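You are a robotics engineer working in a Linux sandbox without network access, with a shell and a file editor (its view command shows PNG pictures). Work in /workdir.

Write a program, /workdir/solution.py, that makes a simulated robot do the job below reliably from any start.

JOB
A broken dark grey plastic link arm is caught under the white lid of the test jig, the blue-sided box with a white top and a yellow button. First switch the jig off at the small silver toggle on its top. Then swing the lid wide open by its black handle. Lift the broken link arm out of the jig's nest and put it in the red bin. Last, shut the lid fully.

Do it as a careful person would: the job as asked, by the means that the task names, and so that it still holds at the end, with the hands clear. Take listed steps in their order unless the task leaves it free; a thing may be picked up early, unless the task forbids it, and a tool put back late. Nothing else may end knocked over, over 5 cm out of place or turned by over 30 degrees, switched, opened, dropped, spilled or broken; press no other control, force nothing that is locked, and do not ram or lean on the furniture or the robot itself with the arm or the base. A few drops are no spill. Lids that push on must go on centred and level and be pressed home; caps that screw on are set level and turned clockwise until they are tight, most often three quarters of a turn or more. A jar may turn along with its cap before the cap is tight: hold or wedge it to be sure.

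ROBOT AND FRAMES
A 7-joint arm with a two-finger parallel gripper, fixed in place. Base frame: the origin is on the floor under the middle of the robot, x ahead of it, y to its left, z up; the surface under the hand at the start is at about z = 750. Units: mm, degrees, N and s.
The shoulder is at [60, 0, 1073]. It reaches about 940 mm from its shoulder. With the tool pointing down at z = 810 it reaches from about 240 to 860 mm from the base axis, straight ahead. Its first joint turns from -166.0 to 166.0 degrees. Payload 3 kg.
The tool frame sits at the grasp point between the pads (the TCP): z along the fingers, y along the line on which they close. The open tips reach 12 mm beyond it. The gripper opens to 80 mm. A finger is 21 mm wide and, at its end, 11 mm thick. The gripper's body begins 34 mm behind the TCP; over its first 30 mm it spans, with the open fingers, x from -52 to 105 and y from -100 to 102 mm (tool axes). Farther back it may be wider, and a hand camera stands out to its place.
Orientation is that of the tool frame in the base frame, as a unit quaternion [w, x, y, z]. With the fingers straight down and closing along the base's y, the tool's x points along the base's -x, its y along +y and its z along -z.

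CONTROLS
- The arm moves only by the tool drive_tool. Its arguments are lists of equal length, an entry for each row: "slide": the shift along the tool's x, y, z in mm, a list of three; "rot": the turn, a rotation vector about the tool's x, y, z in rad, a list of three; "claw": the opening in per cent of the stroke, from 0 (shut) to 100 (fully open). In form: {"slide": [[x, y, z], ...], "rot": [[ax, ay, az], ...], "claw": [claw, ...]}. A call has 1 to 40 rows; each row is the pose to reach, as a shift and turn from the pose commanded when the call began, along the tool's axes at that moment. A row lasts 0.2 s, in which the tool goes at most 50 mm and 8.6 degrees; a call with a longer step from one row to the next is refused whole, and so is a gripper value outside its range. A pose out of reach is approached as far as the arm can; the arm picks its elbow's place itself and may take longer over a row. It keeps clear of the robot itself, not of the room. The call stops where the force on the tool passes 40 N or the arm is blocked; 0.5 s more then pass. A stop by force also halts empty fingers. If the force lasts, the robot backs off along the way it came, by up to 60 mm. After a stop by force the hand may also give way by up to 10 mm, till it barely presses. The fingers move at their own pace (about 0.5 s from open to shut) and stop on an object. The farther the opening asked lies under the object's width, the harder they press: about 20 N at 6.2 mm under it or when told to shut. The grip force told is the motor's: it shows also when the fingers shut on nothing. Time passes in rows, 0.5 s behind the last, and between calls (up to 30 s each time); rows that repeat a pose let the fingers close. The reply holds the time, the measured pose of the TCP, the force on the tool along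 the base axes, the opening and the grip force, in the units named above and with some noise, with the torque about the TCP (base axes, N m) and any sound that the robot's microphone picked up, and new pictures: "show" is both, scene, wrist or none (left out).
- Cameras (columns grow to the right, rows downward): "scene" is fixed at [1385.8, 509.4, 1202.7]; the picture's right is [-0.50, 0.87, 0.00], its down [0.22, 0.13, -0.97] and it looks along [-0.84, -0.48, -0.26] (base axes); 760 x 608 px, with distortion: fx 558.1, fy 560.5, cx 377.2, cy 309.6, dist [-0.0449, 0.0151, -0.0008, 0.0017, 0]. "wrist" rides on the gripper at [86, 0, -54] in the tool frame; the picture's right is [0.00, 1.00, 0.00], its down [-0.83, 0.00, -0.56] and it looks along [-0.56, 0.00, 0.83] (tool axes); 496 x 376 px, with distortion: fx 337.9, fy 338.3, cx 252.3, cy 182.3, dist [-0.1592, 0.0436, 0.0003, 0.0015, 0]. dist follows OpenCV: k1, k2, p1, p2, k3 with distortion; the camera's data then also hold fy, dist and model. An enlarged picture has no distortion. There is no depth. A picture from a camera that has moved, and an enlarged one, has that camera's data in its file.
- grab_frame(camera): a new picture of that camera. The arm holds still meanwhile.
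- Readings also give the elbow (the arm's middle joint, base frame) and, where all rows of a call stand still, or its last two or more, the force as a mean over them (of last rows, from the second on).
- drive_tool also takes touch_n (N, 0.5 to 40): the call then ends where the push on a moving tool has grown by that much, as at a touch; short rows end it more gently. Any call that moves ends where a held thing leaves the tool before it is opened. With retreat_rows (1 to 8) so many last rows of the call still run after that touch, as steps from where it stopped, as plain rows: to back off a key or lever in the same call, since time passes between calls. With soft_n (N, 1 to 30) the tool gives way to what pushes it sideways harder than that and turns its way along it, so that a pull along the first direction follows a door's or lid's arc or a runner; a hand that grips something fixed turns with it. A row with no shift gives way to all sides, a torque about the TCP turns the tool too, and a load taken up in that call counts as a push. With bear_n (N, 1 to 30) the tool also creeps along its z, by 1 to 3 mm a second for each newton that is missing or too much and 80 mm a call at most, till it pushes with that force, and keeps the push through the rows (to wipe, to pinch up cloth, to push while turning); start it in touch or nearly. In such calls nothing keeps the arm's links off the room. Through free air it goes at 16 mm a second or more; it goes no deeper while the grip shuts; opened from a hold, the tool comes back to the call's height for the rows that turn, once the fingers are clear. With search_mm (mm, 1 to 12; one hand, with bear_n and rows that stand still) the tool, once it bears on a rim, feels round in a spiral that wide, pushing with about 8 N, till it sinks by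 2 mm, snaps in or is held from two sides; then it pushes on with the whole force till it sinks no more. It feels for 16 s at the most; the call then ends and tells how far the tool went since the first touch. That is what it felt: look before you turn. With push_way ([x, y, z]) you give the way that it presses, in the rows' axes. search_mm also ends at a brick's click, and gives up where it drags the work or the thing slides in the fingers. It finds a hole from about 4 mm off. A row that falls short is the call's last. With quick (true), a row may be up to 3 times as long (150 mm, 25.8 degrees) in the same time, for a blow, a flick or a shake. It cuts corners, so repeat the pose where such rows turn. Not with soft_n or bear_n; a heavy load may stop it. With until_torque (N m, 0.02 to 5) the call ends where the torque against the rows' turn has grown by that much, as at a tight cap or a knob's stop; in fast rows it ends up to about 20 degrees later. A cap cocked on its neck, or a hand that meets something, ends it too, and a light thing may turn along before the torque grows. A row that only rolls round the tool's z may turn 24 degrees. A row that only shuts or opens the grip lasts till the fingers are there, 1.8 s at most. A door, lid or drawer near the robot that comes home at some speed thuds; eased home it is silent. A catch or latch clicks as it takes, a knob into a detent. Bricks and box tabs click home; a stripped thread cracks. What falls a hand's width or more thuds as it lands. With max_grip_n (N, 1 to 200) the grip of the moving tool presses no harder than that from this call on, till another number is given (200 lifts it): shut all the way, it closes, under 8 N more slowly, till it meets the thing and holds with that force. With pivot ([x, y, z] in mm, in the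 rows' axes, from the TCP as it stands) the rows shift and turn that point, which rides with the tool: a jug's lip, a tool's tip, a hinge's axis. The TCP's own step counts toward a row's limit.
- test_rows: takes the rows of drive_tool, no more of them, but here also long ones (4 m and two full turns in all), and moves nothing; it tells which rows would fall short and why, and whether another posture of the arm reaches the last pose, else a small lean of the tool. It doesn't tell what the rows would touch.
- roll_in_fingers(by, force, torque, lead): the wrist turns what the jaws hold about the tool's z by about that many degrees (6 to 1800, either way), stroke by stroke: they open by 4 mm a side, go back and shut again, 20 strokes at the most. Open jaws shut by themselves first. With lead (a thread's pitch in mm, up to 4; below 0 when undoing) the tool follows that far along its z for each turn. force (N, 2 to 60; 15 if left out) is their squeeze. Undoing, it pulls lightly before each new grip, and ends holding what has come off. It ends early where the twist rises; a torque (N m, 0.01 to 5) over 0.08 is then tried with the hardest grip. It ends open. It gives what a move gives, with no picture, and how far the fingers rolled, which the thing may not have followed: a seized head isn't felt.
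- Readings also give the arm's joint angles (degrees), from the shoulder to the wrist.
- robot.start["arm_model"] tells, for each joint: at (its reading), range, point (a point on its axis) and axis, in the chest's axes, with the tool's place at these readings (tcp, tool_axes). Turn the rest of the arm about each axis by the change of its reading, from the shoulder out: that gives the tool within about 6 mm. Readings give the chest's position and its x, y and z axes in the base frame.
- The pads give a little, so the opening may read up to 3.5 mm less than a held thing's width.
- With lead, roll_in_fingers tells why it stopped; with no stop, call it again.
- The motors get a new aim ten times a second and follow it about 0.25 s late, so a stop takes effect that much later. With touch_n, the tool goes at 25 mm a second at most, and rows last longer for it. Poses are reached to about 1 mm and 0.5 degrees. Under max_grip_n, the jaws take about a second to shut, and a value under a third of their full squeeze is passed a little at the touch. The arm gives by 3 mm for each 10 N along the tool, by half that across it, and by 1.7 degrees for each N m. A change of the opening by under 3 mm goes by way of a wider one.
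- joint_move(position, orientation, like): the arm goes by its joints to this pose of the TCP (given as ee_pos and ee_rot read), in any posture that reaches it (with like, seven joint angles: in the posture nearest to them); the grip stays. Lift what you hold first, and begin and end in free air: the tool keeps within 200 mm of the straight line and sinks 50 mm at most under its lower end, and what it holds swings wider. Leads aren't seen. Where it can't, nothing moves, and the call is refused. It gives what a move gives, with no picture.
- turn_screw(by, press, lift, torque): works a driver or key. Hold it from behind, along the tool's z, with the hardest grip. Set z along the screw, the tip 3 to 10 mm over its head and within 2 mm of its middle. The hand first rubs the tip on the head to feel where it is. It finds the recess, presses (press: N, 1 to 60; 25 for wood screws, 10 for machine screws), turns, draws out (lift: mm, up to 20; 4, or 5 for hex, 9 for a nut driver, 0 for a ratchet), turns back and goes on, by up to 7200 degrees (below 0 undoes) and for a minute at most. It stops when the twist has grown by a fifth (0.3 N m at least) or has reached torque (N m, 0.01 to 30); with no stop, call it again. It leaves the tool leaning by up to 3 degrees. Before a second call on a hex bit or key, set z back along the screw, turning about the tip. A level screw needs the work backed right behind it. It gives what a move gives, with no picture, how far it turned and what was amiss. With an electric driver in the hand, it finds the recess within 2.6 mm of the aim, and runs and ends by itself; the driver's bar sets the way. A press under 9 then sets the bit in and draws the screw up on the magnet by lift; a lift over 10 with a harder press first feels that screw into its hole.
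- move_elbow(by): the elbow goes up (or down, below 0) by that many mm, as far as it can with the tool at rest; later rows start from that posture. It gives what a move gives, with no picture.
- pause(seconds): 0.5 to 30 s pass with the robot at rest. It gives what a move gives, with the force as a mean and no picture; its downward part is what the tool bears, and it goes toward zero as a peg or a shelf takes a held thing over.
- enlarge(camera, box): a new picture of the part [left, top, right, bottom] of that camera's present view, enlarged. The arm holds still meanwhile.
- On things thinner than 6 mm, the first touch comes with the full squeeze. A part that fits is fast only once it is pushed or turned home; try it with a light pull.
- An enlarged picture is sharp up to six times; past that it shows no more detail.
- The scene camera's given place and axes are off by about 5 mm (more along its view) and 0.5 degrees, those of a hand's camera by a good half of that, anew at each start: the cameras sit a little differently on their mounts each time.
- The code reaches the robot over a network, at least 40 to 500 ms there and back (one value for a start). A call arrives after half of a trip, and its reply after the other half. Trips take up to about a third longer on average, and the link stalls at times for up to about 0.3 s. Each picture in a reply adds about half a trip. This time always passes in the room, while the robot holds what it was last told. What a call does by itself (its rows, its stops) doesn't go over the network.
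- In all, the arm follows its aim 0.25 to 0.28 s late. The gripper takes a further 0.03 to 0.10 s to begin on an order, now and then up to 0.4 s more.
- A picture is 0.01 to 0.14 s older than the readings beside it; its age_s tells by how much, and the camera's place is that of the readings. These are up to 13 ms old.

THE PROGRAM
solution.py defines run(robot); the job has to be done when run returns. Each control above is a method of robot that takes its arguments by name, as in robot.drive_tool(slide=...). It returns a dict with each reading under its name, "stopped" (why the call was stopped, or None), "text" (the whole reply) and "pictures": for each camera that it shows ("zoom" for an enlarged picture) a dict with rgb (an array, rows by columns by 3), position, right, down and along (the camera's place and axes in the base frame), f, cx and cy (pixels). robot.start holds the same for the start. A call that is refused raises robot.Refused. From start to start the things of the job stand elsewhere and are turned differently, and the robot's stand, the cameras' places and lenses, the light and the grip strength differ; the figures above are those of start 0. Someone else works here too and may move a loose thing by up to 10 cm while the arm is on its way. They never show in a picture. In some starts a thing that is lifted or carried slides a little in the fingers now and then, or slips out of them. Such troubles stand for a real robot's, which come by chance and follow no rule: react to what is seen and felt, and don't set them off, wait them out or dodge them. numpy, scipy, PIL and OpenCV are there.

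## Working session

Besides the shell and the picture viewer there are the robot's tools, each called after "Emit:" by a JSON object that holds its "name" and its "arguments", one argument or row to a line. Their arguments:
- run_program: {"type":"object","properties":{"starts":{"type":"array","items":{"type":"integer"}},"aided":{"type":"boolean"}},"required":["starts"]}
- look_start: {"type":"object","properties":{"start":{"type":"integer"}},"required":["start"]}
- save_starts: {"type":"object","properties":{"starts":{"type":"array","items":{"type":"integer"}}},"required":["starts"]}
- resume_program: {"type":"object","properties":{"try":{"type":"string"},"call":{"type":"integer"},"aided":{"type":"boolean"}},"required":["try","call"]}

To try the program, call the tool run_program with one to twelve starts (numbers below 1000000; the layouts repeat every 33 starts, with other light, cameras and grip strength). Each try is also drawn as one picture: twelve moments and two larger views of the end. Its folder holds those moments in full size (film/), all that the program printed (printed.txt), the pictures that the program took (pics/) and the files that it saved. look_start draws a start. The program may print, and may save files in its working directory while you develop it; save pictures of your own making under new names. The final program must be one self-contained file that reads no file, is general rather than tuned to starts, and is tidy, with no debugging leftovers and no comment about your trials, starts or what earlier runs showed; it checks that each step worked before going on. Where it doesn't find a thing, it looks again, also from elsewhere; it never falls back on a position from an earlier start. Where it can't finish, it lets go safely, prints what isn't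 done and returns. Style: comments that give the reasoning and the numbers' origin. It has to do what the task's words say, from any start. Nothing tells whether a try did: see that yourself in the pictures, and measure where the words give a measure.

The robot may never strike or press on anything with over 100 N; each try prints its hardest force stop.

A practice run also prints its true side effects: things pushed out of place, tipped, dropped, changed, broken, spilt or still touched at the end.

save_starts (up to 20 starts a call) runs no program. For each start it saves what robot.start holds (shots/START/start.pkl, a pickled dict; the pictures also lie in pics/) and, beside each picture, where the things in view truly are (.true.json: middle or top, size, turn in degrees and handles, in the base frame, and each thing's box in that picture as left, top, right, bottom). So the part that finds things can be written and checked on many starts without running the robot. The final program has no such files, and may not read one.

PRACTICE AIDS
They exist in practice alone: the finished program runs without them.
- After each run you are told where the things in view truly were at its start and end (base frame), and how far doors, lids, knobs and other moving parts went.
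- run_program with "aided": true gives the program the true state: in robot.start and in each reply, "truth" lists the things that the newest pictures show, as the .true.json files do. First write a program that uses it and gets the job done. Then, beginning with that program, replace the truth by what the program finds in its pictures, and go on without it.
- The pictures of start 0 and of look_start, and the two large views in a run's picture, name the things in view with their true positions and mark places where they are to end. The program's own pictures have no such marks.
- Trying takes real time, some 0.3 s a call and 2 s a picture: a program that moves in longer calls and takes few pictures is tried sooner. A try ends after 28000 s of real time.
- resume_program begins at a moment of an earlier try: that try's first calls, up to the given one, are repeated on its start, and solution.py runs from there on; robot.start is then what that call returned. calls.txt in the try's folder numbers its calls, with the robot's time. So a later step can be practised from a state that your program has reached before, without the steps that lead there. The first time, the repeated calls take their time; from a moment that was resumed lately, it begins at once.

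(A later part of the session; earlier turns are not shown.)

```bash
cd /workdir; mkdir -p dev; cat > dev/list.py <<'E'
import pickle,json,glob,numpy as np
for i in range(33):
    s=pickle.load(open(f'shots/{i}/start.pkl','rb'))
    T={}
    for c in ('scene','wrist'):
        for t in json.load(open(f'shots/{i}/pics/000_{c}.true.json'))['things']:
            T.setdefault(t['name'],t).setdefault('in',[]).append(c[0])
    print(i,'ee',s['ee_pos'],s['ee_rot'],'cam',s['pictures']['scene']['position'],s['pictures']['scene']['along'])
    for n,t in T.items():
        print('    ',{k:v for k,v in t.items() if k not in('box','moves','foot_top_z')})
E
python3 dev/list.py
```

```text
0 ee [225.9, -464.1, 1132.2] [0.0, 0.0, 1.0, 0.0] cam [1385.8  509.4 1202.7] [-0.8367 -0.4831 -0.2581]
     {'name': 'pad tester switch', 'centre': [593.0, -628.0, 799.0], 'handles': [[596.0, -628.0, 804.0]], 'axis': [0.0, 1.0, 0.0], 'pivot': [588.0, -628.0, 785.0], 'now': 22.0, 'shut_open': [-22.0, 22.0], 'in': ['s', 'w']}
     {'name': 'tester lid', 'centre': [610.0, -525.0, 814.0], 'handles': [[570.0, -525.0, 853.0]], 'axis': [0.0, 1.0, 0.0], 'pivot': [670.0, -525.0, 800.0], 'now': 11.8, 'shut_open': [0.0, 105.0], 'in': ['s', 'w']}
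     {'name': 'broken link arm', 'centre': [593.0, -520.0, 793.0], 'size': [96.0, 19.0, 16.0], 'yaw': 0.0, 'tilt': 0, 'in': ['s', 'w']}
     {'name': 'reject bin', 'centre': [821.0, 334.0, 812.0], 'size': [150.0, 235.0, 125.0], 'yaw': 172.0, 'tilt': 0, 'handles': [[837.0, 447.0, 815.0]], 'in': ['s', 'w']}
1 ee [253.3, -426.9, 1094.9] [0.0, 0.0, 1.0, 0.0] cam [-190.7 -662.5 1154.1] [ 0.8442  0.4928 -0.211 ]
     {'name': 'pad tester switch', 'centre': [594.0, -578.0, 799.0], 'handles': [[596.0, -578.0, 804.0]], 'axis': [0.0, 1.0, 0.0], 'pivot': [588.0, -578.0, 785.0], 'now': 22.0, 'shut_open': [-22.0, 22.0], 'in': ['s', 'w']}
     {'name': 'tester lid', 'centre': [610.0, -475.0, 814.0], 'handles': [[570.0, -475.0, 853.0]], 'axis': [0.0, 1.0, 0.0], 'pivot': [670.0, -475.0, 800.0], 'now': 11.8, 'shut_open': [0.0, 105.0], 'in': ['s', 'w']}
     {'name': 'broken link arm', 'centre': [593.0, -470.0, 793.0], 'size': [96.0, 19.0, 16.0], 'yaw': 0.0, 'tilt': 0, 'in': ['s', 'w']}
     {'name': 'reject bin', 'centre': [835.0, 372.0, 812.0], 'size': [150.0, 235.0, 125.0], 'yaw': -150.0, 'tilt': 0, 'handles': [[777.0, 471.0, 815.0]], 'in': ['s', 'w']}
     {'name': 'test button', 'centre': [530.0, -578.0, 794.0], 'handles': [[530.0, -578.0, 798.0]], 'axis': [0.0, 0.0, -1.0], 'now': -0.0, 'shut_open': [0.0, 4.0], 'in': ['s', 'w']}
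2 ee [401.2, -165.3, 1147.8] [0.0, 0.0, 1.0, 0.0] cam [ 530.2 -185.  1971.5] [ 0.1788  0.0954 -0.9793]
     {'name': 'pad tester switch', 'centre': [644.0, -578.0, 799.0], 'handles': [[646.0, -578.0, 804.0]], 'axis': [0.0, 1.0, 0.0], 'pivot': [638.0, -578.0, 785.0], 'now': 22.0, 'shut_open': [-22.0, 22.0], 'in': ['s', 'w']}
     {'name': 'tester lid', 'centre': [660.0, -475.0, 814.0], 'handles': [[620.0, -475.0, 853.0]], 'axis': [0.0, 1.0, 0.0], 'pivot': [720.0, -475.0, 800.0], 'now': 11.8, 'shut_open': [0.0, 105.0], 'in': ['s', 'w']}
     {'name': 'broken link arm', 'centre': [643.0, -470.0, 793.0], 'size': [96.0, 19.0, 16.0], 'yaw': 0.0, 'tilt': 0, 'in': ['s', 'w']}
     {'name': 'reject bin', 'centre': [895.0, 321.0, 812.0], 'size': [150.0, 235.0, 125.0], 'yaw': -106.0, 'tilt': 0, 'handles': [[785.0, 352.0, 815.0]], 'in': ['s', 'w']}
     {'name': 'empty pulp tray', 'centre': [615.0, -230.0, 801.0], 'size': [235.0, 147.0, 103.0], 'yaw': -88.0, 'tilt': 0, 'in': ['s', 'w']}
     {'name': 'check scale tare button', 'centre': [549.0, -30.0, 769.0], 'handles': [[549.0, -30.0, 771.0]], 'axis': [0.0, 0.0, -1.0], 'now': -0.0, 'shut_open': [0.0, 2.0], 'in': ['s', 'w']}
3 ee [331.9, -287.5, 1154.6] [0.0, 0.0, 1.0, 0.0] cam [ 668.5 1057.  1781.7] [-0.0099 -0.7778 -0.6284]
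     {'name': 'pad tester switch', 'centre': [594.0, -578.0, 799.0], 'handles': [[596.0, -578.0, 804.0]], 'axis': [0.0, 1.0, 0.0], 'pivot': [588.0, -578.0, 785.0], 'now': 22.0, 'shut_open': [-22.0, 22.0], 'in': ['s', 'w']}
     {'name': 'tester lid', 'centre': [610.0, -475.0, 814.0], 'handles': [[570.0, -475.0, 853.0]], 'axis': [0.0, 1.0, 0.0], 'pivot': [670.0, -475.0, 800.0], 'now': 11.8, 'shut_open': [0.0, 105.0], 'in': ['s', 'w']}
     {'name': 'broken link arm', 'centre': [593.0, -470.0, 793.0], 'size': [96.0, 19.0, 16.0], 'yaw': 0.0, 'tilt': 0, 'in': ['s', 'w']}
     {'name': 'reject bin', 'centre': [790.0, 353.0, 812.0], 'size': [150.0, 235.0, 125.0], 'yaw': -2.0, 'tilt': 0, 'handles': [[786.0, 239.0, 815.0]], 'in': ['s', 'w']}
     {'name': 'empty pulp tray', 'centre': [565.0, -230.0, 801.0], 'size': [235.0, 147.0, 103.0], 'yaw': -88.0, 'tilt': 0, 'in': ['s', 'w']}
4 ee [369.6, -109.2, 1188.8] [0.0, 0.0, 1.0, 0.0] cam [ 860.3  803.1 1502.6] [-0.2397 -0.7633 -0.6   ]
     {'name': 'pad tester switch', 'centre': [594.0, -528.0, 799.0], 'handles': [[596.0, -528.0, 804.0]], 'axis': [0.0, 1.0, 0.0], 'pivot': [588.0, -528.0, 785.0], 'now': 22.0, 'shut_open': [-22.0, 22.0], 'in': ['s', 'w']}
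     {'name': 'tester lid', 'centre': [610.0, -425.0, 814.0], 'handles': [[570.0, -425.0, 853.0]], 'axis': [0.0, 1.0, 0.0], 'pivot': [670.0, -425.0, 800.0], 'now': 11.8, 'shut_open': [0.0, 105.0], 'in': ['s', 'w']}
     {'name': 'broken link arm', 'centre': [593.0, -420.0, 793.0], 'size': [96.0, 19.0, 16.0], 'yaw': 0.0, 'tilt': 0, 'in': ['s', 'w']}
     {'name': 'reject bin', 'centre': [818.0, 370.0, 812.0], 'size': [150.0, 235.0, 125.0], 'yaw': 89.0, 'tilt': 0, 'handles': [[933.0, 367.0, 815.0]], 'in': ['s', 'w']}
     {'name': 'empty pulp tray', 'centre': [565.0, -180.0, 801.0], 'size': [235.0, 147.0, 103.0], 'yaw': -88.0, 'tilt': 0, 'in': ['s', 'w']}
5 ee [397.0, 104.7, 1103.9] [0.0, 0.0, 1.0, 0.0] cam [ -21.6 -269.  1704.3] [ 0.6966  0.1717 -0.6966]
     {'name': 'pad tester switch', 'centre': [594.0, -578.0, 799.0], 'handles': [[596.0, -578.0, 804.0]], 'axis': [0.0, 1.0, 0.0], 'pivot': [588.0, -578.0, 785.0], 'now': 22.0, 'shut_open': [-22.0, 22.0], 'in': ['s', 'w']}
     {'name': 'tester lid', 'centre': [610.0, -475.0, 814.0], 'handles': [[570.0, -475.0, 853.0]], 'axis': [0.0, 1.0, 0.0], 'pivot': [670.0, -475.0, 800.0], 'now': 11.8, 'shut_open': [0.0, 105.0], 'in': ['s', 'w']}
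     {'name': 'broken link arm', 'centre': [593.0, -470.0, 793.0], 'size': [96.0, 19.0, 16.0], 'yaw': 0.0, 'tilt': 0, 'in': ['s', 'w']}
     {'name': 'reject bin', 'centre': [833.0, 349.0, 812.0], 'size': [150.0, 235.0, 125.0], 'yaw': 70.0, 'tilt': 0, 'handles': [[941.0, 310.0, 815.0]], 'in': ['s', 'w']}
     {'name': 'check scale tare button', 'centre': [499.0, -30.0, 769.0], 'handles': [[499.0, -30.0, 771.0]], 'axis': [0.0, 0.0, -1.0], 'now': -0.0, 'shut_open': [0.0, 2.0], 'in': ['s', 'w']}
     {'name': 'lot card block', 'centre': [545.0, 198.0, 756.0], 'size': [127.0, 76.0, 11.0], 'yaw': 0.0, 'tilt': 0, 'in': ['s', 'w']}
     {'name': 'check scale', 'centre': [585.0, 25.0, 759.0], 'size': [170.0, 220.0, 18.0], 'yaw': -90.0, 'tilt': 0, 'in': ['s', 'w']}
     {'name': 'rubber stamp', 'centre': [650.0, 180.0, 789.0], 'size': [62.0, 32.0, 78.0], 'yaw': -90.0, 'tilt': 0, 'handles': [[650.0, 180.0, 811.0]], 'in': ['s', 'w']}
6 ee [308.4, -347.8, 1130.1] [0.0, 0.0, 1.0, 0.0] cam [ 639.  -425.3 1939.4] [-0.0485  0.3205 -0.946 ]
     {'name': 'pad tester switch', 'centre': [594.0, -578.0, 799.0], 'handles': [[596.0, -578.0, 804.0]], 'axis': [0.0, 1.0, 0.0], 'pivot': [588.0, -578.0, 785.0], 'now': 22.0, 'shut_open': [-22.0, 22.0], 'in': ['s', 'w']}
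     {'name': 'tester lid', 'centre': [610.0, -475.0, 814.0], 'handles': [[570.0, -475.0, 853.0]], 'axis': [0.0, 1.0, 0.0], 'pivot': [670.0, -475.0, 800.0], 'now': 11.8, 'shut_open': [0.0, 105.0], 'in': ['s', 'w']}
     {'name': 'broken link arm', 'centre': [593.0, -470.0, 793.0], 'size': [96.0, 19.0, 16.0], 'yaw': 0.0, 'tilt': 0, 'in': ['s', 'w']}
     {'name': 'reject bin', 'centre': [804.0, 359.0, 812.0], 'size': [150.0, 235.0, 125.0], 'yaw': 175.0, 'tilt': 0, 'handles': [[815.0, 473.0, 815.0]], 'in': ['s', 'w']}
     {'name': 'empty pulp tray', 'centre': [565.0, -230.0, 801.0], 'size': [235.0, 147.0, 103.0], 'yaw': -88.0, 'tilt': 0, 'in': ['s', 'w']}
7 ee [397.0, -2.0, 1124.3] [0.0, 0.0, 1.0, 0.0] cam [ 148.4 -870.8 1351.4] [ 0.541   0.7086 -0.4529]
     {'name': 'pad tester switch', 'centre': [594.0, -578.0, 799.0], 'handles': [[596.0, -578.0, 804.0]], 'axis': [0.0, 1.0, 0.0], 'pivot': [588.0, -578.0, 785.0], 'now': 22.0, 'shut_open': [-22.0, 22.0], 'in': ['s', 'w']}
     {'name': 'tester lid', 'centre': [610.0, -475.0, 814.0], 'handles': [[570.0, -475.0, 853.0]], 'axis': [0.0, 1.0, 0.0], 'pivot': [670.0, -475.0, 800.0], 'now': 11.8, 'shut_open': [0.0, 105.0], 'in': ['s', 'w']}
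     {'name': 'broken link arm', 'centre': [593.0, -470.0, 793.0], 'size': [96.0, 19.0, 16.0], 'yaw': 0.0, 'tilt': 0, 'in': ['s', 'w']}
     {'name': 'reject bin', 'centre': [790.0, 391.0, 812.0], 'size': [150.0, 235.0, 125.0], 'yaw': 172.0, 'tilt': 0, 'handles': [[806.0, 504.0, 815.0]], 'in': ['s', 'w']}
     {'name': 'check scale tare button', 'centre': [499.0, -30.0, 769.0], 'handles': [[499.0, -30.0, 771.0]], 'axis': [0.0, 0.0, -1.0], 'now': -0.0, 'shut_open': [0.0, 2.0], 'in': ['s', 'w']}
     {'name': 'check scale', 'centre': [585.0, 25.0, 759.0], 'size': [170.0, 220.0, 18.0], 'yaw': -90.0, 'tilt': 0, 'in': ['s', 'w']}
     {'name': 'empty pulp tray', 'centre': [565.0, -230.0, 801.0], 'size': [235.0, 147.0, 103.0], 'yaw': -88.0, 'tilt': 0, 'in': ['s', 'w']}
     {'name': 'lot card block', 'centre': [545.0, 198.0, 756.0], 'size': [127.0, 76.0, 11.0], 'yaw': 0.0, 'tilt': 0, 'in': ['s', 'w']}
8 ee [498.9, -168.6, 1109.5] [0.0, 0.0, 1.0, 0.0] cam [1273.7  674.6 1291.3] [-0.6964 -0.6188 -0.3636]
     {'name': 'pad tester switch', 'centre': [594.0, -628.0, 799.0], 'handles': [[596.0, -628.0, 804.0]], 'axis': [0.0, 1.0, 0.0], 'pivot': [588.0, -628.0, 785.0], 'now': 22.0, 'shut_open': [-22.0, 22.0], 'in': ['s', 'w']}
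     {'name': 'tester lid', 'centre': [610.0, -525.0, 814.0], 'handles': [[570.0, -525.0, 853.0]], 'axis': [0.0, 1.0, 0.0], 'pivot': [670.0, -525.0, 800.0], 'now': 11.8, 'shut_open': [0.0, 105.0], 'in': ['s', 'w']}
     {'name': 'broken link arm', 'centre': [593.0, -520.0, 793.0], 'size': [96.0, 19.0, 16.0], 'yaw': 0.0, 'tilt': 0, 'in': ['s', 'w']}
     {'name': 'reject bin', 'centre': [811.0, 317.0, 813.0], 'size': [150.0, 235.0, 125.0], 'yaw': 162.0, 'tilt': 0, 'handles': [[846.0, 426.0, 815.0]], 'in': ['s', 'w']}
     {'name': 'empty pulp tray', 'centre': [565.0, -280.0, 801.0], 'size': [235.0, 147.0, 103.0], 'yaw': -88.0, 'tilt': 0, 'in': ['s', 'w']}
     {'name': 'check scale tare button', 'centre': [499.0, -80.0, 769.0], 'handles': [[499.0, -80.0, 771.0]], 'axis': [0.0, 0.0, -1.0], 'now': -0.0, 'shut_open': [0.0, 2.0], 'in': ['s', 'w']}
     {'name': 'check scale', 'centre': [585.0, -25.0, 759.0], 'size': [170.0, 220.0, 18.0], 'yaw': -90.0, 'tilt': 0, 'in': ['s', 'w']}
     {'name': 'swivel collar', 'centre': [845.0, -102.0, 894.0], 'handles': [[788.0, -84.0, 894.0]], 'axis': [0.0, 0.0, 1.0], 'pivot': [850.0, -105.0, 894.0], 'now': -0.0, 'shut_open': [-90.0, 90.0], 'in': ['s', 'w']}
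     {'name': 'short usb lead', 'centre': [704.0, -261.0, 752.0], 'corners': [[750.0, -325.0, 753.0], [744.0, -195.0, 754.0], [697.0, -212.0, 752.0], [703.0, -314.0, 752.0]], 'top_z': 754.0, 'in': ['s', 'w']}
     {'name': 'link arm', 'centre': [745.0, -100.0, 758.0], 'size': [109.0, 19.0, 16.0], 'yaw': -78.0, 'tilt': 0, 'in': ['s', 'w']}
     {'name': 'wide usb plug', 'centre': [768.0, -195.0, 754.0], 'size': [16.0, 8.0, 38.0], 'yaw': -90.0, 'tilt': 90, 'in': ['s', 'w']}
9 ee [386.6, -275.8, 1192.3] [0.0, 0.0, 1.0, 0.0] cam [ 402.8  786.5 1529.4] [ 0.2837 -0.7438 -0.6052]
     {'name': 'pad tester switch', 'centre': [594.0, -578.0, 799.0], 'handles': [[596.0, -578.0, 804.0]], 'axis': [0.0, 1.0, 0.0], 'pivot': [588.0, -578.0, 785.0], 'now': 22.0, 'shut_open': [-22.0, 22.0], 'in': ['s', 'w']}
     {'name': 'tester lid', 'centre': [610.0, -475.0, 814.0], 'handles': [[570.0, -475.0, 853.0]], 'axis': [0.0, 1.0, 0.0], 'pivot': [670.0, -475.0, 800.0], 'now': 11.8, 'shut_open': [0.0, 105.0], 'in': ['s', 'w']}
     {'name': 'broken link arm', 'centre': [593.0, -470.0, 793.0], 'size': [96.0, 19.0, 16.0], 'yaw': 0.0, 'tilt': 0, 'in': ['s', 'w']}
     {'name': 'reject bin', 'centre': [832.0, 349.0, 812.0], 'size': [150.0, 235.0, 125.0], 'yaw': -149.0, 'tilt': 0, 'handles': [[774.0, 448.0, 815.0]], 'in': ['s', 'w']}
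     {'name': 'empty pulp tray', 'centre': [565.0, -230.0, 801.0], 'size': [235.0, 147.0, 103.0], 'yaw': -88.0, 'tilt': 0, 'in': ['s', 'w']}
10 ee [375.7, -306.5, 1101.1] [0.0, 0.0, 1.0, 0.0] cam [ 810.1  747.8 1570.2] [-0.2285 -0.719  -0.6564]
     {'name': 'pad tester switch', 'centre': [594.0, -628.0, 799.0], 'handles': [[596.0, -628.0, 804.0]], 'axis': [0.0, 1.0, 0.0], 'pivot': [588.0, -628.0, 785.0], 'now': 22.0, 'shut_open': [-22.0, 22.0], 'in': ['s', 'w']}
     {'name': 'tester lid', 'centre': [610.0, -525.0, 814.0], 'handles': [[570.0, -525.0, 853.0]], 'axis': [0.0, 1.0, 0.0], 'pivot': [670.0, -525.0, 800.0], 'now': 11.8, 'shut_open': [0.0, 105.0], 'in': ['s', 'w']}
     {'name': 'broken link arm', 'centre': [593.0, -520.0, 793.0], 'size': [96.0, 19.0, 16.0], 'yaw': 0.0, 'tilt': 0, 'in': ['s', 'w']}
     {'name': 'reject bin', 'centre': [787.0, 328.0, 812.0], 'size': [150.0, 235.0, 125.0], 'yaw': -179.0, 'tilt': 0, 'handles': [[786.0, 442.0, 815.0]], 'in': ['s', 'w']}
     {'name': 'empty pulp tray', 'centre': [565.0, -280.0, 801.0], 'size': [235.0, 147.0, 103.0], 'yaw': -88.0, 'tilt': 0, 'in': ['s', 'w']}
     {'name': 'check scale tare button', 'centre': [499.0, -80.0, 769.0], 'handles': [[499.0, -80.0, 771.0]], 'axis': [0.0, 0.0, -1.0], 'now': -0.0, 'shut_open': [0.0, 2.0], 'in': ['s', 'w']}
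11 ee [212.2, -385.8, 1114.0] [0.0, 0.0, 1.0, 0.0] cam [ 187.2 -980.9 1187.2] [ 0.5034  0.8124 -0.2942]
     {'name': 'pad tester switch', 'centre': [594.0, -578.0, 799.0], 'handles': [[596.0, -578.0, 804.0]], 'axis': [0.0, 1.0, 0.0], 'pivot': [588.0, -578.0, 785.0], 'now': 22.0, 'shut_open': [-22.0, 22.0], 'in': ['s', 'w']}
     {'name': 'tester lid', 'centre': [610.0, -475.0, 814.0], 'handles': [[570.0, -475.0, 853.0]], 'axis': [0.0, 1.0, 0.0], 'pivot': [670.0, -475.0, 800.0], 'now': 11.8, 'shut_open': [0.0, 105.0], 'in': ['s', 'w']}
     {'name': 'broken link arm', 'centre': [593.0, -470.0, 793.0], 'size': [96.0, 19.0, 16.0], 'yaw': 0.0, 'tilt': 0, 'in': ['s', 'w']}
     {'name': 'reject bin', 'centre': [805.0, 365.0, 812.0], 'size': [150.0, 235.0, 125.0], 'yaw': -3.0, 'tilt': 0, 'handles': [[798.0, 251.0, 815.0]], 'in': ['s', 'w']}
12 ee [345.2, -377.1, 1086.2] [0.0, 0.0, 1.0, 0.0] cam [1378.6  994.3 1536.6] [-0.5894 -0.6691 -0.4527]
     {'name': 'pad tester switch', 'centre': [594.0, -478.0, 799.0], 'handles': [[596.0, -478.0, 804.0]], 'axis': [0.0, 1.0, 0.0], 'pivot': [588.0, -478.0, 785.0], 'now': 22.0, 'shut_open': [-22.0, 22.0], 'in': ['s', 'w']}
     {'name': 'tester lid', 'centre': [610.0, -375.0, 814.0], 'handles': [[570.0, -375.0, 853.0]], 'axis': [0.0, 1.0, 0.0], 'pivot': [670.0, -375.0, 800.0], 'now': 11.8, 'shut_open': [0.0, 105.0], 'in': ['s', 'w']}
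     {'name': 'broken link arm', 'centre': [593.0, -370.0, 793.0], 'size': [96.0, 19.0, 16.0], 'yaw': 0.0, 'tilt': 0, 'in': ['s', 'w']}
     {'name': 'reject bin', 'centre': [845.0, 412.0, 812.0], 'size': [150.0, 235.0, 125.0], 'yaw': -84.0, 'tilt': 0, 'handles': [[731.0, 401.0, 815.0]], 'in': ['s', 'w']}
     {'name': 'test button', 'centre': [530.0, -478.0, 794.0], 'handles': [[530.0, -478.0, 798.0]], 'axis': [0.0, 0.0, -1.0], 'now': -0.0, 'shut_open': [0.0, 4.0], 'in': ['s', 'w']}
< truncated lines 91-147 >
...: [[650.0, 180.0, 811.0]], 'in': ['s', 'w']}
21 ee [289.1, -428.4, 1160.1] [0.0, 0.0, 1.0, 0.0] cam [1506.8  877.8 1454. ] [-0.6892 -0.6181 -0.3781]
     {'name': 'pad tester switch', 'centre': [594.0, -578.0, 799.0], 'handles': [[596.0, -578.0, 804.0]], 'axis': [0.0, 1.0, 0.0], 'pivot': [588.0, -578.0, 785.0], 'now': 22.0, 'shut_open': [-22.0, 22.0], 'in': ['s', 'w']}
     {'name': 'tester lid', 'centre': [610.0, -475.0, 814.0], 'handles': [[570.0, -475.0, 853.0]], 'axis': [0.0, 1.0, 0.0], 'pivot': [670.0, -475.0, 800.0], 'now': 11.8, 'shut_open': [0.0, 105.0], 'in': ['s', 'w']}
     {'name': 'broken link arm', 'centre': [593.0, -470.0, 793.0], 'size': [96.0, 19.0, 16.0], 'yaw': 0.0, 'tilt': 0, 'in': ['s', 'w']}
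     {'name': 'reject bin', 'centre': [815.0, 359.0, 812.0], 'size': [150.0, 235.0, 125.0], 'yaw': 15.0, 'tilt': 0, 'handles': [[844.0, 248.0, 815.0]], 'in': ['s', 'w']}
22 ee [342.9, -231.2, 1148.3] [0.0, 0.0, 1.0, 0.0] cam [ 572.1 -361.6 1966.2] [ 0.0547  0.2661 -0.9624]
     {'name': 'pad tester switch', 'centre': [594.0, -578.0, 799.0], 'handles': [[596.0, -578.0, 804.0]], 'axis': [0.0, 1.0, 0.0], 'pivot': [588.0, -578.0, 785.0], 'now': 22.0, 'shut_open': [-22.0, 22.0], 'in': ['s', 'w']}
     {'name': 'tester lid', 'centre': [610.0, -475.0, 814.0], 'handles': [[570.0, -475.0, 853.0]], 'axis': [0.0, 1.0, 0.0], 'pivot': [670.0, -475.0, 800.0], 'now': 11.8, 'shut_open': [0.0, 105.0], 'in': ['s', 'w']}
     {'name': 'broken link arm', 'centre': [593.0, -470.0, 793.0], 'size': [96.0, 19.0, 16.0], 'yaw': 0.0, 'tilt': 0, 'in': ['s', 'w']}
     {'name': 'reject bin', 'centre': [840.0, 353.0, 812.0], 'size': [150.0, 235.0, 125.0], 'yaw': 38.0, 'tilt': 0, 'handles': [[911.0, 263.0, 815.0]], 'in': ['s', 'w']}
     {'name': 'empty pulp tray', 'centre': [565.0, -230.0, 801.0], 'size': [235.0, 147.0, 103.0], 'yaw': -88.0, 'tilt': 0, 'in': ['s', 'w']}
23 ee [499.8, -51.4, 1130.0] [0.0, 0.0, 1.0, 0.0] cam [1310.4  708.6 1282.4] [-0.7188 -0.6015 -0.3485]
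     {'name': 'pad tester switch', 'centre': [594.0, -578.0, 799.0], 'handles': [[596.0, -578.0, 804.0]], 'axis': [0.0, 1.0, 0.0], 'pivot': [588.0, -578.0, 785.0], 'now': 22.0, 'shut_open': [-22.0, 22.0], 'in': ['s', 'w']}
     {'name': 'tester lid', 'centre': [610.0, -475.0, 814.0], 'handles': [[570.0, -475.0, 853.0]], 'axis': [0.0, 1.0, 0.0], 'pivot': [670.0, -475.0, 800.0], 'now': 11.8, 'shut_open': [0.0, 105.0], 'in': ['s', 'w']}
     {'name': 'broken link arm', 'centre': [593.0, -470.0, 793.0], 'size': [96.0, 19.0, 16.0], 'yaw': 0.0, 'tilt': 0, 'in': ['s', 'w']}
     {'name': 'reject bin', 'centre': [819.0, 374.0, 812.0], 'size': [150.0, 235.0, 125.0], 'yaw': 20.0, 'tilt': 0, 'handles': [[858.0, 266.0, 815.0]], 'in': ['s', 'w']}
     {'name': 'check scale tare button', 'centre': [499.0, -30.0, 769.0], 'handles': [[499.0, -30.0, 771.0]], 'axis': [0.0, 0.0, -1.0], 'now': -0.0, 'shut_open': [0.0, 2.0], 'in': ['s', 'w']}
     {'name': 'empty pulp tray', 'centre': [565.0, -230.0, 801.0], 'size': [235.0, 147.0, 103.0], 'yaw': -88.0, 'tilt': 0, 'in': ['s', 'w']}
     {'name': 'check scale', 'centre': [585.0, 25.0, 759.0], 'size': [170.0, 220.0, 18.0], 'yaw': -90.0, 'tilt': 0, 'in': ['s', 'w']}
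     {'name': 'swivel collar', 'centre': [845.0, -53.0, 894.0], 'handles': [[788.0, -34.0, 894.0]], 'axis': [0.0, 0.0, 1.0], 'pivot': [850.0, -55.0, 894.0], 'now': -0.0, 'shut_open': [-90.0, 90.0], 'in': ['s', 'w']}
     {'name': 'link arm', 'centre': [745.0, -50.0, 758.0], 'size': [109.0, 19.0, 16.0], 'yaw': -78.0, 'tilt': 0, 'in': ['s', 'w']}
     {'name': 'rubber stamp', 'centre': [650.0, 180.0, 789.0], 'size': [62.0, 32.0, 78.0], 'yaw': -90.0, 'tilt': 0, 'handles': [[650.0, 180.0, 811.0]], 'in': ['s', 'w']}
24 ee [92.3, -454.8, 1088.9] [0.0, 0.0, 1.0, 0.0] cam [1582.7  763.4 1389.6] [-0.766  -0.5465 -0.3385]
     {'name': 'pad tester switch', 'centre': [594.0, -628.0, 799.0], 'handles': [[596.0, -628.0, 804.0]], 'axis': [0.0, 1.0, 0.0], 'pivot': [588.0, -628.0, 785.0], 'now': 22.0, 'shut_open': [-22.0, 22.0], 'in': ['s', 'w']}
     {'name': 'tester lid', 'centre': [610.0, -525.0, 814.0], 'handles': [[570.0, -525.0, 853.0]], 'axis': [0.0, 1.0, 0.0], 'pivot': [670.0, -525.0, 800.0], 'now': 11.8, 'shut_open': [0.0, 105.0], 'in': ['s', 'w']}
     {'name': 'broken link arm', 'centre': [593.0, -520.0, 793.0], 'size': [96.0, 19.0, 16.0], 'yaw': 0.0, 'tilt': 0, 'in': ['s', 'w']}
     {'name': 'reject bin', 'centre': [815.0, 382.0, 812.0], 'size': [150.0, 235.0, 125.0], 'yaw': -179.0, 'tilt': 0, 'handles': [[813.0, 496.0, 815.0]], 'in': ['s', 'w']}
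25 ee [393.0, -217.6, 1096.1] [0.0, 0.0, 1.0, 0.0] cam [ 618.1  -98.  2017.8] [ 0.0294  0.0478 -0.9984]
     {'name': 'pad tester switch', 'centre': [594.0, -578.0, 799.0], 'handles': [[596.0, -578.0, 804.0]], 'axis': [0.0, 1.0, 0.0], 'pivot': [588.0, -578.0, 785.0], 'now': 22.0, 'shut_open': [-22.0, 22.0], 'in': ['s', 'w']}
     {'name': 'tester lid', 'centre': [610.0, -475.0, 814.0], 'handles': [[570.0, -475.0, 853.0]], 'axis': [0.0, 1.0, 0.0], 'pivot': [670.0, -475.0, 800.0], 'now': 11.8, 'shut_open': [0.0, 105.0], 'in': ['s', 'w']}
     {'name': 'broken link arm', 'centre': [593.0, -470.0, 793.0], 'size': [96.0, 19.0, 16.0], 'yaw': 0.0, 'tilt': 0, 'in': ['s', 'w']}
     {'name': 'reject bin', 'centre': [842.0, 347.0, 812.0], 'size': [150.0, 235.0, 125.0], 'yaw': -147.0, 'tilt': 0, 'handles': [[780.0, 443.0, 815.0]], 'in': ['s', 'w']}
     {'name': 'empty pulp tray', 'centre': [565.0, -230.0, 801.0], 'size': [235.0, 147.0, 103.0], 'yaw': -88.0, 'tilt': 0, 'in': ['s', 'w']}
     {'name': 'check scale tare button', 'centre': [499.0, -30.0, 769.0], 'handles': [[499.0, -30.0, 771.0]], 'axis': [0.0, 0.0, -1.0], 'now': -0.0, 'shut_open': [0.0, 2.0], 'in': ['s', 'w']}
26 ee [423.1, -237.5, 1119.6] [0.0, 0.0, 1.0, 0.0] cam [1168.4  804.8 1241.3] [-0.616  -0.7117 -0.3377]
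     {'name': 'pad tester switch', 'centre': [594.0, -528.0, 799.0], 'handles': [[596.0, -528.0, 804.0]], 'axis': [0.0, 1.0, 0.0], 'pivot': [588.0, -528.0, 785.0], 'now': 22.0, 'shut_open': [-22.0, 22.0], 'in': ['s', 'w']}
     {'name': 'tester lid', 'centre': [610.0, -425.0, 814.0], 'handles': [[570.0, -425.0, 853.0]], 'axis': [0.0, 1.0, 0.0], 'pivot': [670.0, -425.0, 800.0], 'now': 11.8, 'shut_open': [0.0, 105.0], 'in': ['s', 'w']}
     {'name': 'broken link arm', 'centre': [593.0, -420.0, 793.0], 'size': [96.0, 19.0, 16.0], 'yaw': 0.0, 'tilt': 0, 'in': ['s', 'w']}
     {'name': 'reject bin', 'centre': [834.0, 382.0, 812.0], 'size': [150.0, 235.0, 125.0], 'yaw': -2.0, 'tilt': 0, 'handles': [[831.0, 268.0, 815.0]], 'in': ['s', 'w']}
     {'name': 'empty pulp tray', 'centre': [565.0, -180.0, 801.0], 'size': [235.0, 147.0, 103.0], 'yaw': -88.0, 'tilt': 0, 'in': ['s', 'w']}
     {'name': 'check scale tare button', 'centre': [499.0, 20.0, 769.0], 'handles': [[499.0, 20.0, 771.0]], 'axis': [0.0, 0.0, -1.0], 'now': -0.0, 'shut_open': [0.0, 2.0], 'in': ['s', 'w']}
     {'name': 'test button', 'centre': [530.0, -528.0, 794.0], 'handles': [[530.0, -528.0, 798.0]], 'axis': [0.0, 0.0, -1.0], 'now': -0.0, 'shut_open': [0.0, 4.0], 'in': ['s', 'w']}
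27 ee [495.5, 61.9, 1101.8] [0.0, 0.0, 1.0, 0.0] cam [1728.9  780.6 1323.3] [-0.8284 -0.4931 -0.2657]
     {'name': 'pad tester switch', 'centre': [594.0, -478.0, 799.0], 'handles': [[596.0, -478.0, 804.0]], 'axis': [0.0, 1.0, 0.0], 'pivot': [588.0, -478.0, 785.0], 'now': 22.0, 'shut_open': [-22.0, 22.0], 'in': ['s', 'w']}
     {'name': 'tester lid', 'centre': [610.0, -375.0, 814.0], 'handles': [[570.0, -375.0, 853.0]], 'axis': [0.0, 1.0, 0.0], 'pivot': [670.0, -375.0, 800.0], 'now': 11.8, 'shut_open': [0.0, 105.0], 'in': ['s', 'w']}
     {'name': 'broken link arm', 'centre': [593.0, -370.0, 793.0], 'size': [96.0, 19.0, 16.0], 'yaw': 0.0, 'tilt': 0, 'in': ['s', 'w']}
     {'name': 'reject bin', 'centre': [801.0, 439.0, 812.0], 'size': [150.0, 235.0, 125.0], 'yaw': -11.0, 'tilt': 0, 'handles': [[779.0, 327.0, 815.0]], 'in': ['s', 'w']}
     {'name': 'check scale tare button', 'centre': [499.0, 70.0, 769.0], 'handles': [[499.0, 70.0, 771.0]], 'axis': [0.0, 0.0, -1.0], 'now': -0.0, 'shut_open': [0.0, 2.0], 'in': ['s', 'w']}
     {'name': 'check scale', 'centre': [585.0, 125.0, 759.0], 'size': [170.0, 220.0, 18.0], 'yaw': -90.0, 'tilt': 0, 'in': ['s', 'w']}
     {'name': 'empty pulp tray', 'centre': [565.0, -130.0, 801.0], 'size': [235.0, 147.0, 103.0], 'yaw': -88.0, 'tilt': 0, 'in': ['s', 'w']}
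     {'name': 'swivel collar', 'centre': [845.0, 48.0, 894.0], 'handles': [[788.0, 66.0, 894.0]], 'axis': [0.0, 0.0, 1.0], 'pivot': [850.0, 45.0, 894.0], 'now': -0.0, 'shut_open': [-90.0, 90.0], 'in': ['s', 'w']}
     {'name': 'rubber stamp', 'centre': [650.0, 280.0, 789.0], 'size': [62.0, 32.0, 78.0], 'yaw': -90.0, 'tilt': 0, 'handles': [[650.0, 280.0, 811.0]], 'in': ['s', 'w']}
     {'name': 'lot card block', 'centre': [545.0, 298.0, 756.0], 'size': [127.0, 76.0, 11.0], 'yaw': 0.0, 'tilt': 0, 'in': ['s', 'w']}
     {'name': 'link arm', 'centre': [745.0, 50.0, 758.0], 'size': [109.0, 19.0, 16.0], 'yaw': -78.0, 'tilt': 0, 'in': ['s', 'w']}
     {'name': 'short usb lead', 'centre': [704.0, -111.0, 752.0], 'corners': [[750.0, -175.0, 753.0], [744.0, -45.0, 754.0], [697.0, -62.0, 752.0], [703.0, -164.0, 752.0]], 'top_z': 754.0, 'in': ['s', 'w']}
     {'name': 'stand post', 'centre': [850.0, 45.0, 849.0], 'size': [90.0, 90.0, 199.0], 'yaw': 110.0, 'tilt': 0, 'in': ['s', 'w']}
28 ee [308.3, -396.6, 1186.7] [0.0, 0.0, 1.0, 0.0] cam [1449.8  574.6 1238.7] [-0.8455 -0.4509 -0.2859]
     {'name': 'pad tester switch', 'centre': [594.0, -578.0, 799.0], 'handles': [[596.0, -578.0, 804.0]], 'axis': [0.0, 1.0, 0.0], 'pivot': [588.0, -578.0, 785.0], 'now': 22.0, 'shut_open': [-22.0, 22.0], 'in': ['s', 'w']}
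     {'name': 'tester lid', 'centre': [610.0, -475.0, 814.0], 'handles': [[570.0, -475.0, 853.0]], 'axis': [0.0, 1.0, 0.0], 'pivot': [670.0, -475.0, 800.0], 'now': 11.8, 'shut_open': [0.0, 105.0], 'in': ['s', 'w']}
     {'name': 'broken link arm', 'centre': [593.0, -470.0, 793.0], 'size': [96.0, 19.0, 16.0], 'yaw': 0.0, 'tilt': 0, 'in': ['s', 'w']}
     {'name': 'reject bin', 'centre': [823.0, 441.0, 812.0], 'size': [150.0, 235.0, 125.0], 'yaw': -4.0, 'tilt': 0, 'handles': [[815.0, 327.0, 815.0]], 'in': ['s', 'w']}
29 ee [403.6, 75.3, 1112.5] [0.0, 0.0, 1.0, 0.0] cam [  264.7 -1313.3  1356.3] [ 0.2765  0.8992 -0.3392]
     {'name': 'pad tester switch', 'centre': [594.0, -578.0, 799.0], 'handles': [[596.0, -578.0, 804.0]], 'axis': [0.0, 1.0, 0.0], 'pivot': [588.0, -578.0, 785.0], 'now': 22.0, 'shut_open': [-22.0, 22.0], 'in': ['s', 'w']}
     {'name': 'tester lid', 'centre': [610.0, -475.0, 814.0], 'handles': [[570.0, -475.0, 853.0]], 'axis': [0.0, 1.0, 0.0], 'pivot': [670.0, -475.0, 800.0], 'now': 11.8, 'shut_open': [0.0, 105.0], 'in': ['s', 'w']}
     {'name': 'broken link arm', 'centre': [593.0, -470.0, 793.0], 'size': [96.0, 19.0, 16.0], 'yaw': 0.0, 'tilt': 0, 'in': ['s', 'w']}
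     {'name': 'reject bin', 'centre': [803.0, 397.0, 812.0], 'size': [150.0, 235.0, 125.0], 'yaw': -179.0, 'tilt': 0, 'handles': [[802.0, 511.0, 815.0]], 'in': ['s', 'w']}
     {'name': 'check scale tare button', 'centre': [499.0, -30.0, 769.0], 'handles': [[499.0, -30.0, 771.0]], 'axis': [0.0, 0.0, -1.0], 'now': -0.0, 'shut_open': [0.0, 2.0], 'in': ['s', 'w']}
     {'name': 'check scale', 'centre': [585.0, 25.0, 759.0], 'size': [170.0, 220.0, 18.0], 'yaw': -90.0, 'tilt': 0, 'in': ['s', 'w']}
     {'name': 'lot card block', 'centre': [545.0, 198.0, 756.0], 'size': [127.0, 76.0, 11.0], 'yaw': 0.0, 'tilt': 0, 'in': ['s', 'w']}
     {'name': 'rubber stamp', 'centre': [650.0, 180.0, 789.0], 'size': [62.0, 32.0, 78.0], 'yaw': -90.0, 'tilt': 0, 'handles': [[650.0, 180.0, 811.0]], 'in': ['s', 'w']}
30 ee [407.0, 126.9, 1182.2] [0.0, 0.0, 1.0, 0.0] cam [ 124.9 -779.9 1297.9] [ 0.5658  0.7196 -0.4026]
     {'name': 'pad tester switch', 'centre': [594.0, -478.0, 799.0], 'handles': [[596.0, -478.0, 804.0]], 'axis': [0.0, 1.0, 0.0], 'pivot': [588.0, -478.0, 785.0], 'now': 22.0, 'shut_open': [-22.0, 22.0], 'in': ['s', 'w']}
     {'name': 'tester lid', 'centre': [610.0, -375.0, 814.0], 'handles': [[570.0, -375.0, 853.0]], 'axis': [0.0, 1.0, 0.0], 'pivot': [670.0, -375.0, 800.0], 'now': 11.8, 'shut_open': [0.0, 105.0], 'in': ['s', 'w']}
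     {'name': 'broken link arm', 'centre': [593.0, -370.0, 793.0], 'size': [96.0, 19.0, 16.0], 'yaw': 0.0, 'tilt': 0, 'in': ['s', 'w']}
     {'name': 'reject bin', 'centre': [788.0, 459.0, 812.0], 'size': [150.0, 235.0, 125.0], 'yaw': -6.0, 'tilt': 0, 'handles': [[776.0, 345.0, 815.0]], 'in': ['s', 'w']}
     {'name': 'check scale tare button', 'centre': [499.0, 70.0, 769.0], 'handles': [[499.0, 70.0, 771.0]], 'axis': [0.0, 0.0, -1.0], 'now': -0.0, 'shut_open': [0.0, 2.0], 'in': ['s', 'w']}
31 ee [358.3, -163.7, 1161.7] [0.0, 0.0, 1.0, 0.0] cam [1169.8  826.2 1179.9] [-0.632  -0.7364 -0.2414]
     {'name': 'pad tester switch', 'centre': [594.0, -578.0, 799.0], 'handles': [[596.0, -578.0, 804.0]], 'axis': [0.0, 1.0, 0.0], 'pivot': [588.0, -578.0, 785.0], 'now': 22.0, 'shut_open': [-22.0, 22.0], 'in': ['s', 'w']}
     {'name': 'tester lid', 'centre': [610.0, -475.0, 814.0], 'handles': [[570.0, -475.0, 853.0]], 'axis': [0.0, 1.0, 0.0], 'pivot': [670.0, -475.0, 800.0], 'now': 11.8, 'shut_open': [0.0, 105.0], 'in': ['s', 'w']}
     {'name': 'broken link arm', 'centre': [593.0, -470.0, 793.0], 'size': [96.0, 19.0, 16.0], 'yaw': 0.0, 'tilt': 0, 'in': ['s', 'w']}
     {'name': 'reject bin', 'centre': [824.0, 391.0, 812.0], 'size': [150.0, 235.0, 125.0], 'yaw': -176.0, 'tilt': 0, 'handles': [[817.0, 505.0, 815.0]], 'in': ['s', 'w']}
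     {'name': 'empty pulp tray', 'centre': [565.0, -230.0, 801.0], 'size': [235.0, 147.0, 103.0], 'yaw': -88.0, 'tilt': 0, 'in': ['s', 'w']}
     {'name': 'check scale tare button', 'centre': [499.0, -30.0, 769.0], 'handles': [[499.0, -30.0, 771.0]], 'axis': [0.0, 0.0, -1.0], 'now': -0.0, 'shut_open': [0.0, 2.0], 'in': ['s', 'w']}
32 ee [324.7, -446.0, 1135.6] [0.0, 0.0, 1.0, 0.0] cam [ 407.2  722.7 1647.4] [ 0.269  -0.6673 -0.6945]
     {'name': 'pad tester switch', 'centre': [594.0, -578.0, 799.0], 'handles': [[596.0, -578.0, 804.0]], 'axis': [0.0, 1.0, 0.0], 'pivot': [588.0, -578.0, 785.0], 'now': 22.0, 'shut_open': [-22.0, 22.0], 'in': ['s', 'w']}
     {'name': 'tester lid', 'centre': [610.0, -475.0, 814.0], 'handles': [[570.0, -475.0, 853.0]], 'axis': [0.0, 1.0, 0.0], 'pivot': [670.0, -475.0, 800.0], 'now': 11.8, 'shut_open': [0.0, 105.0], 'in': ['s', 'w']}
     {'name': 'broken link arm', 'centre': [593.0, -470.0, 793.0], 'size': [96.0, 19.0, 16.0], 'yaw': 0.0, 'tilt': 0, 'in': ['s', 'w']}
     {'name': 'reject bin', 'centre': [818.0, 370.0, 812.0], 'size': [150.0, 235.0, 125.0], 'yaw': 11.0, 'tilt': 0, 'handles': [[841.0, 258.0, 815.0]], 'in': ['s', 'w']}
     {'name': 'test button', 'centre': [530.0, -578.0, 794.0], 'handles': [[530.0, -578.0, 798.0]], 'axis': [0.0, 0.0, -1.0], 'now': -0.0, 'shut_open': [0.0, 4.0], 'in': ['s', 'w']}
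```

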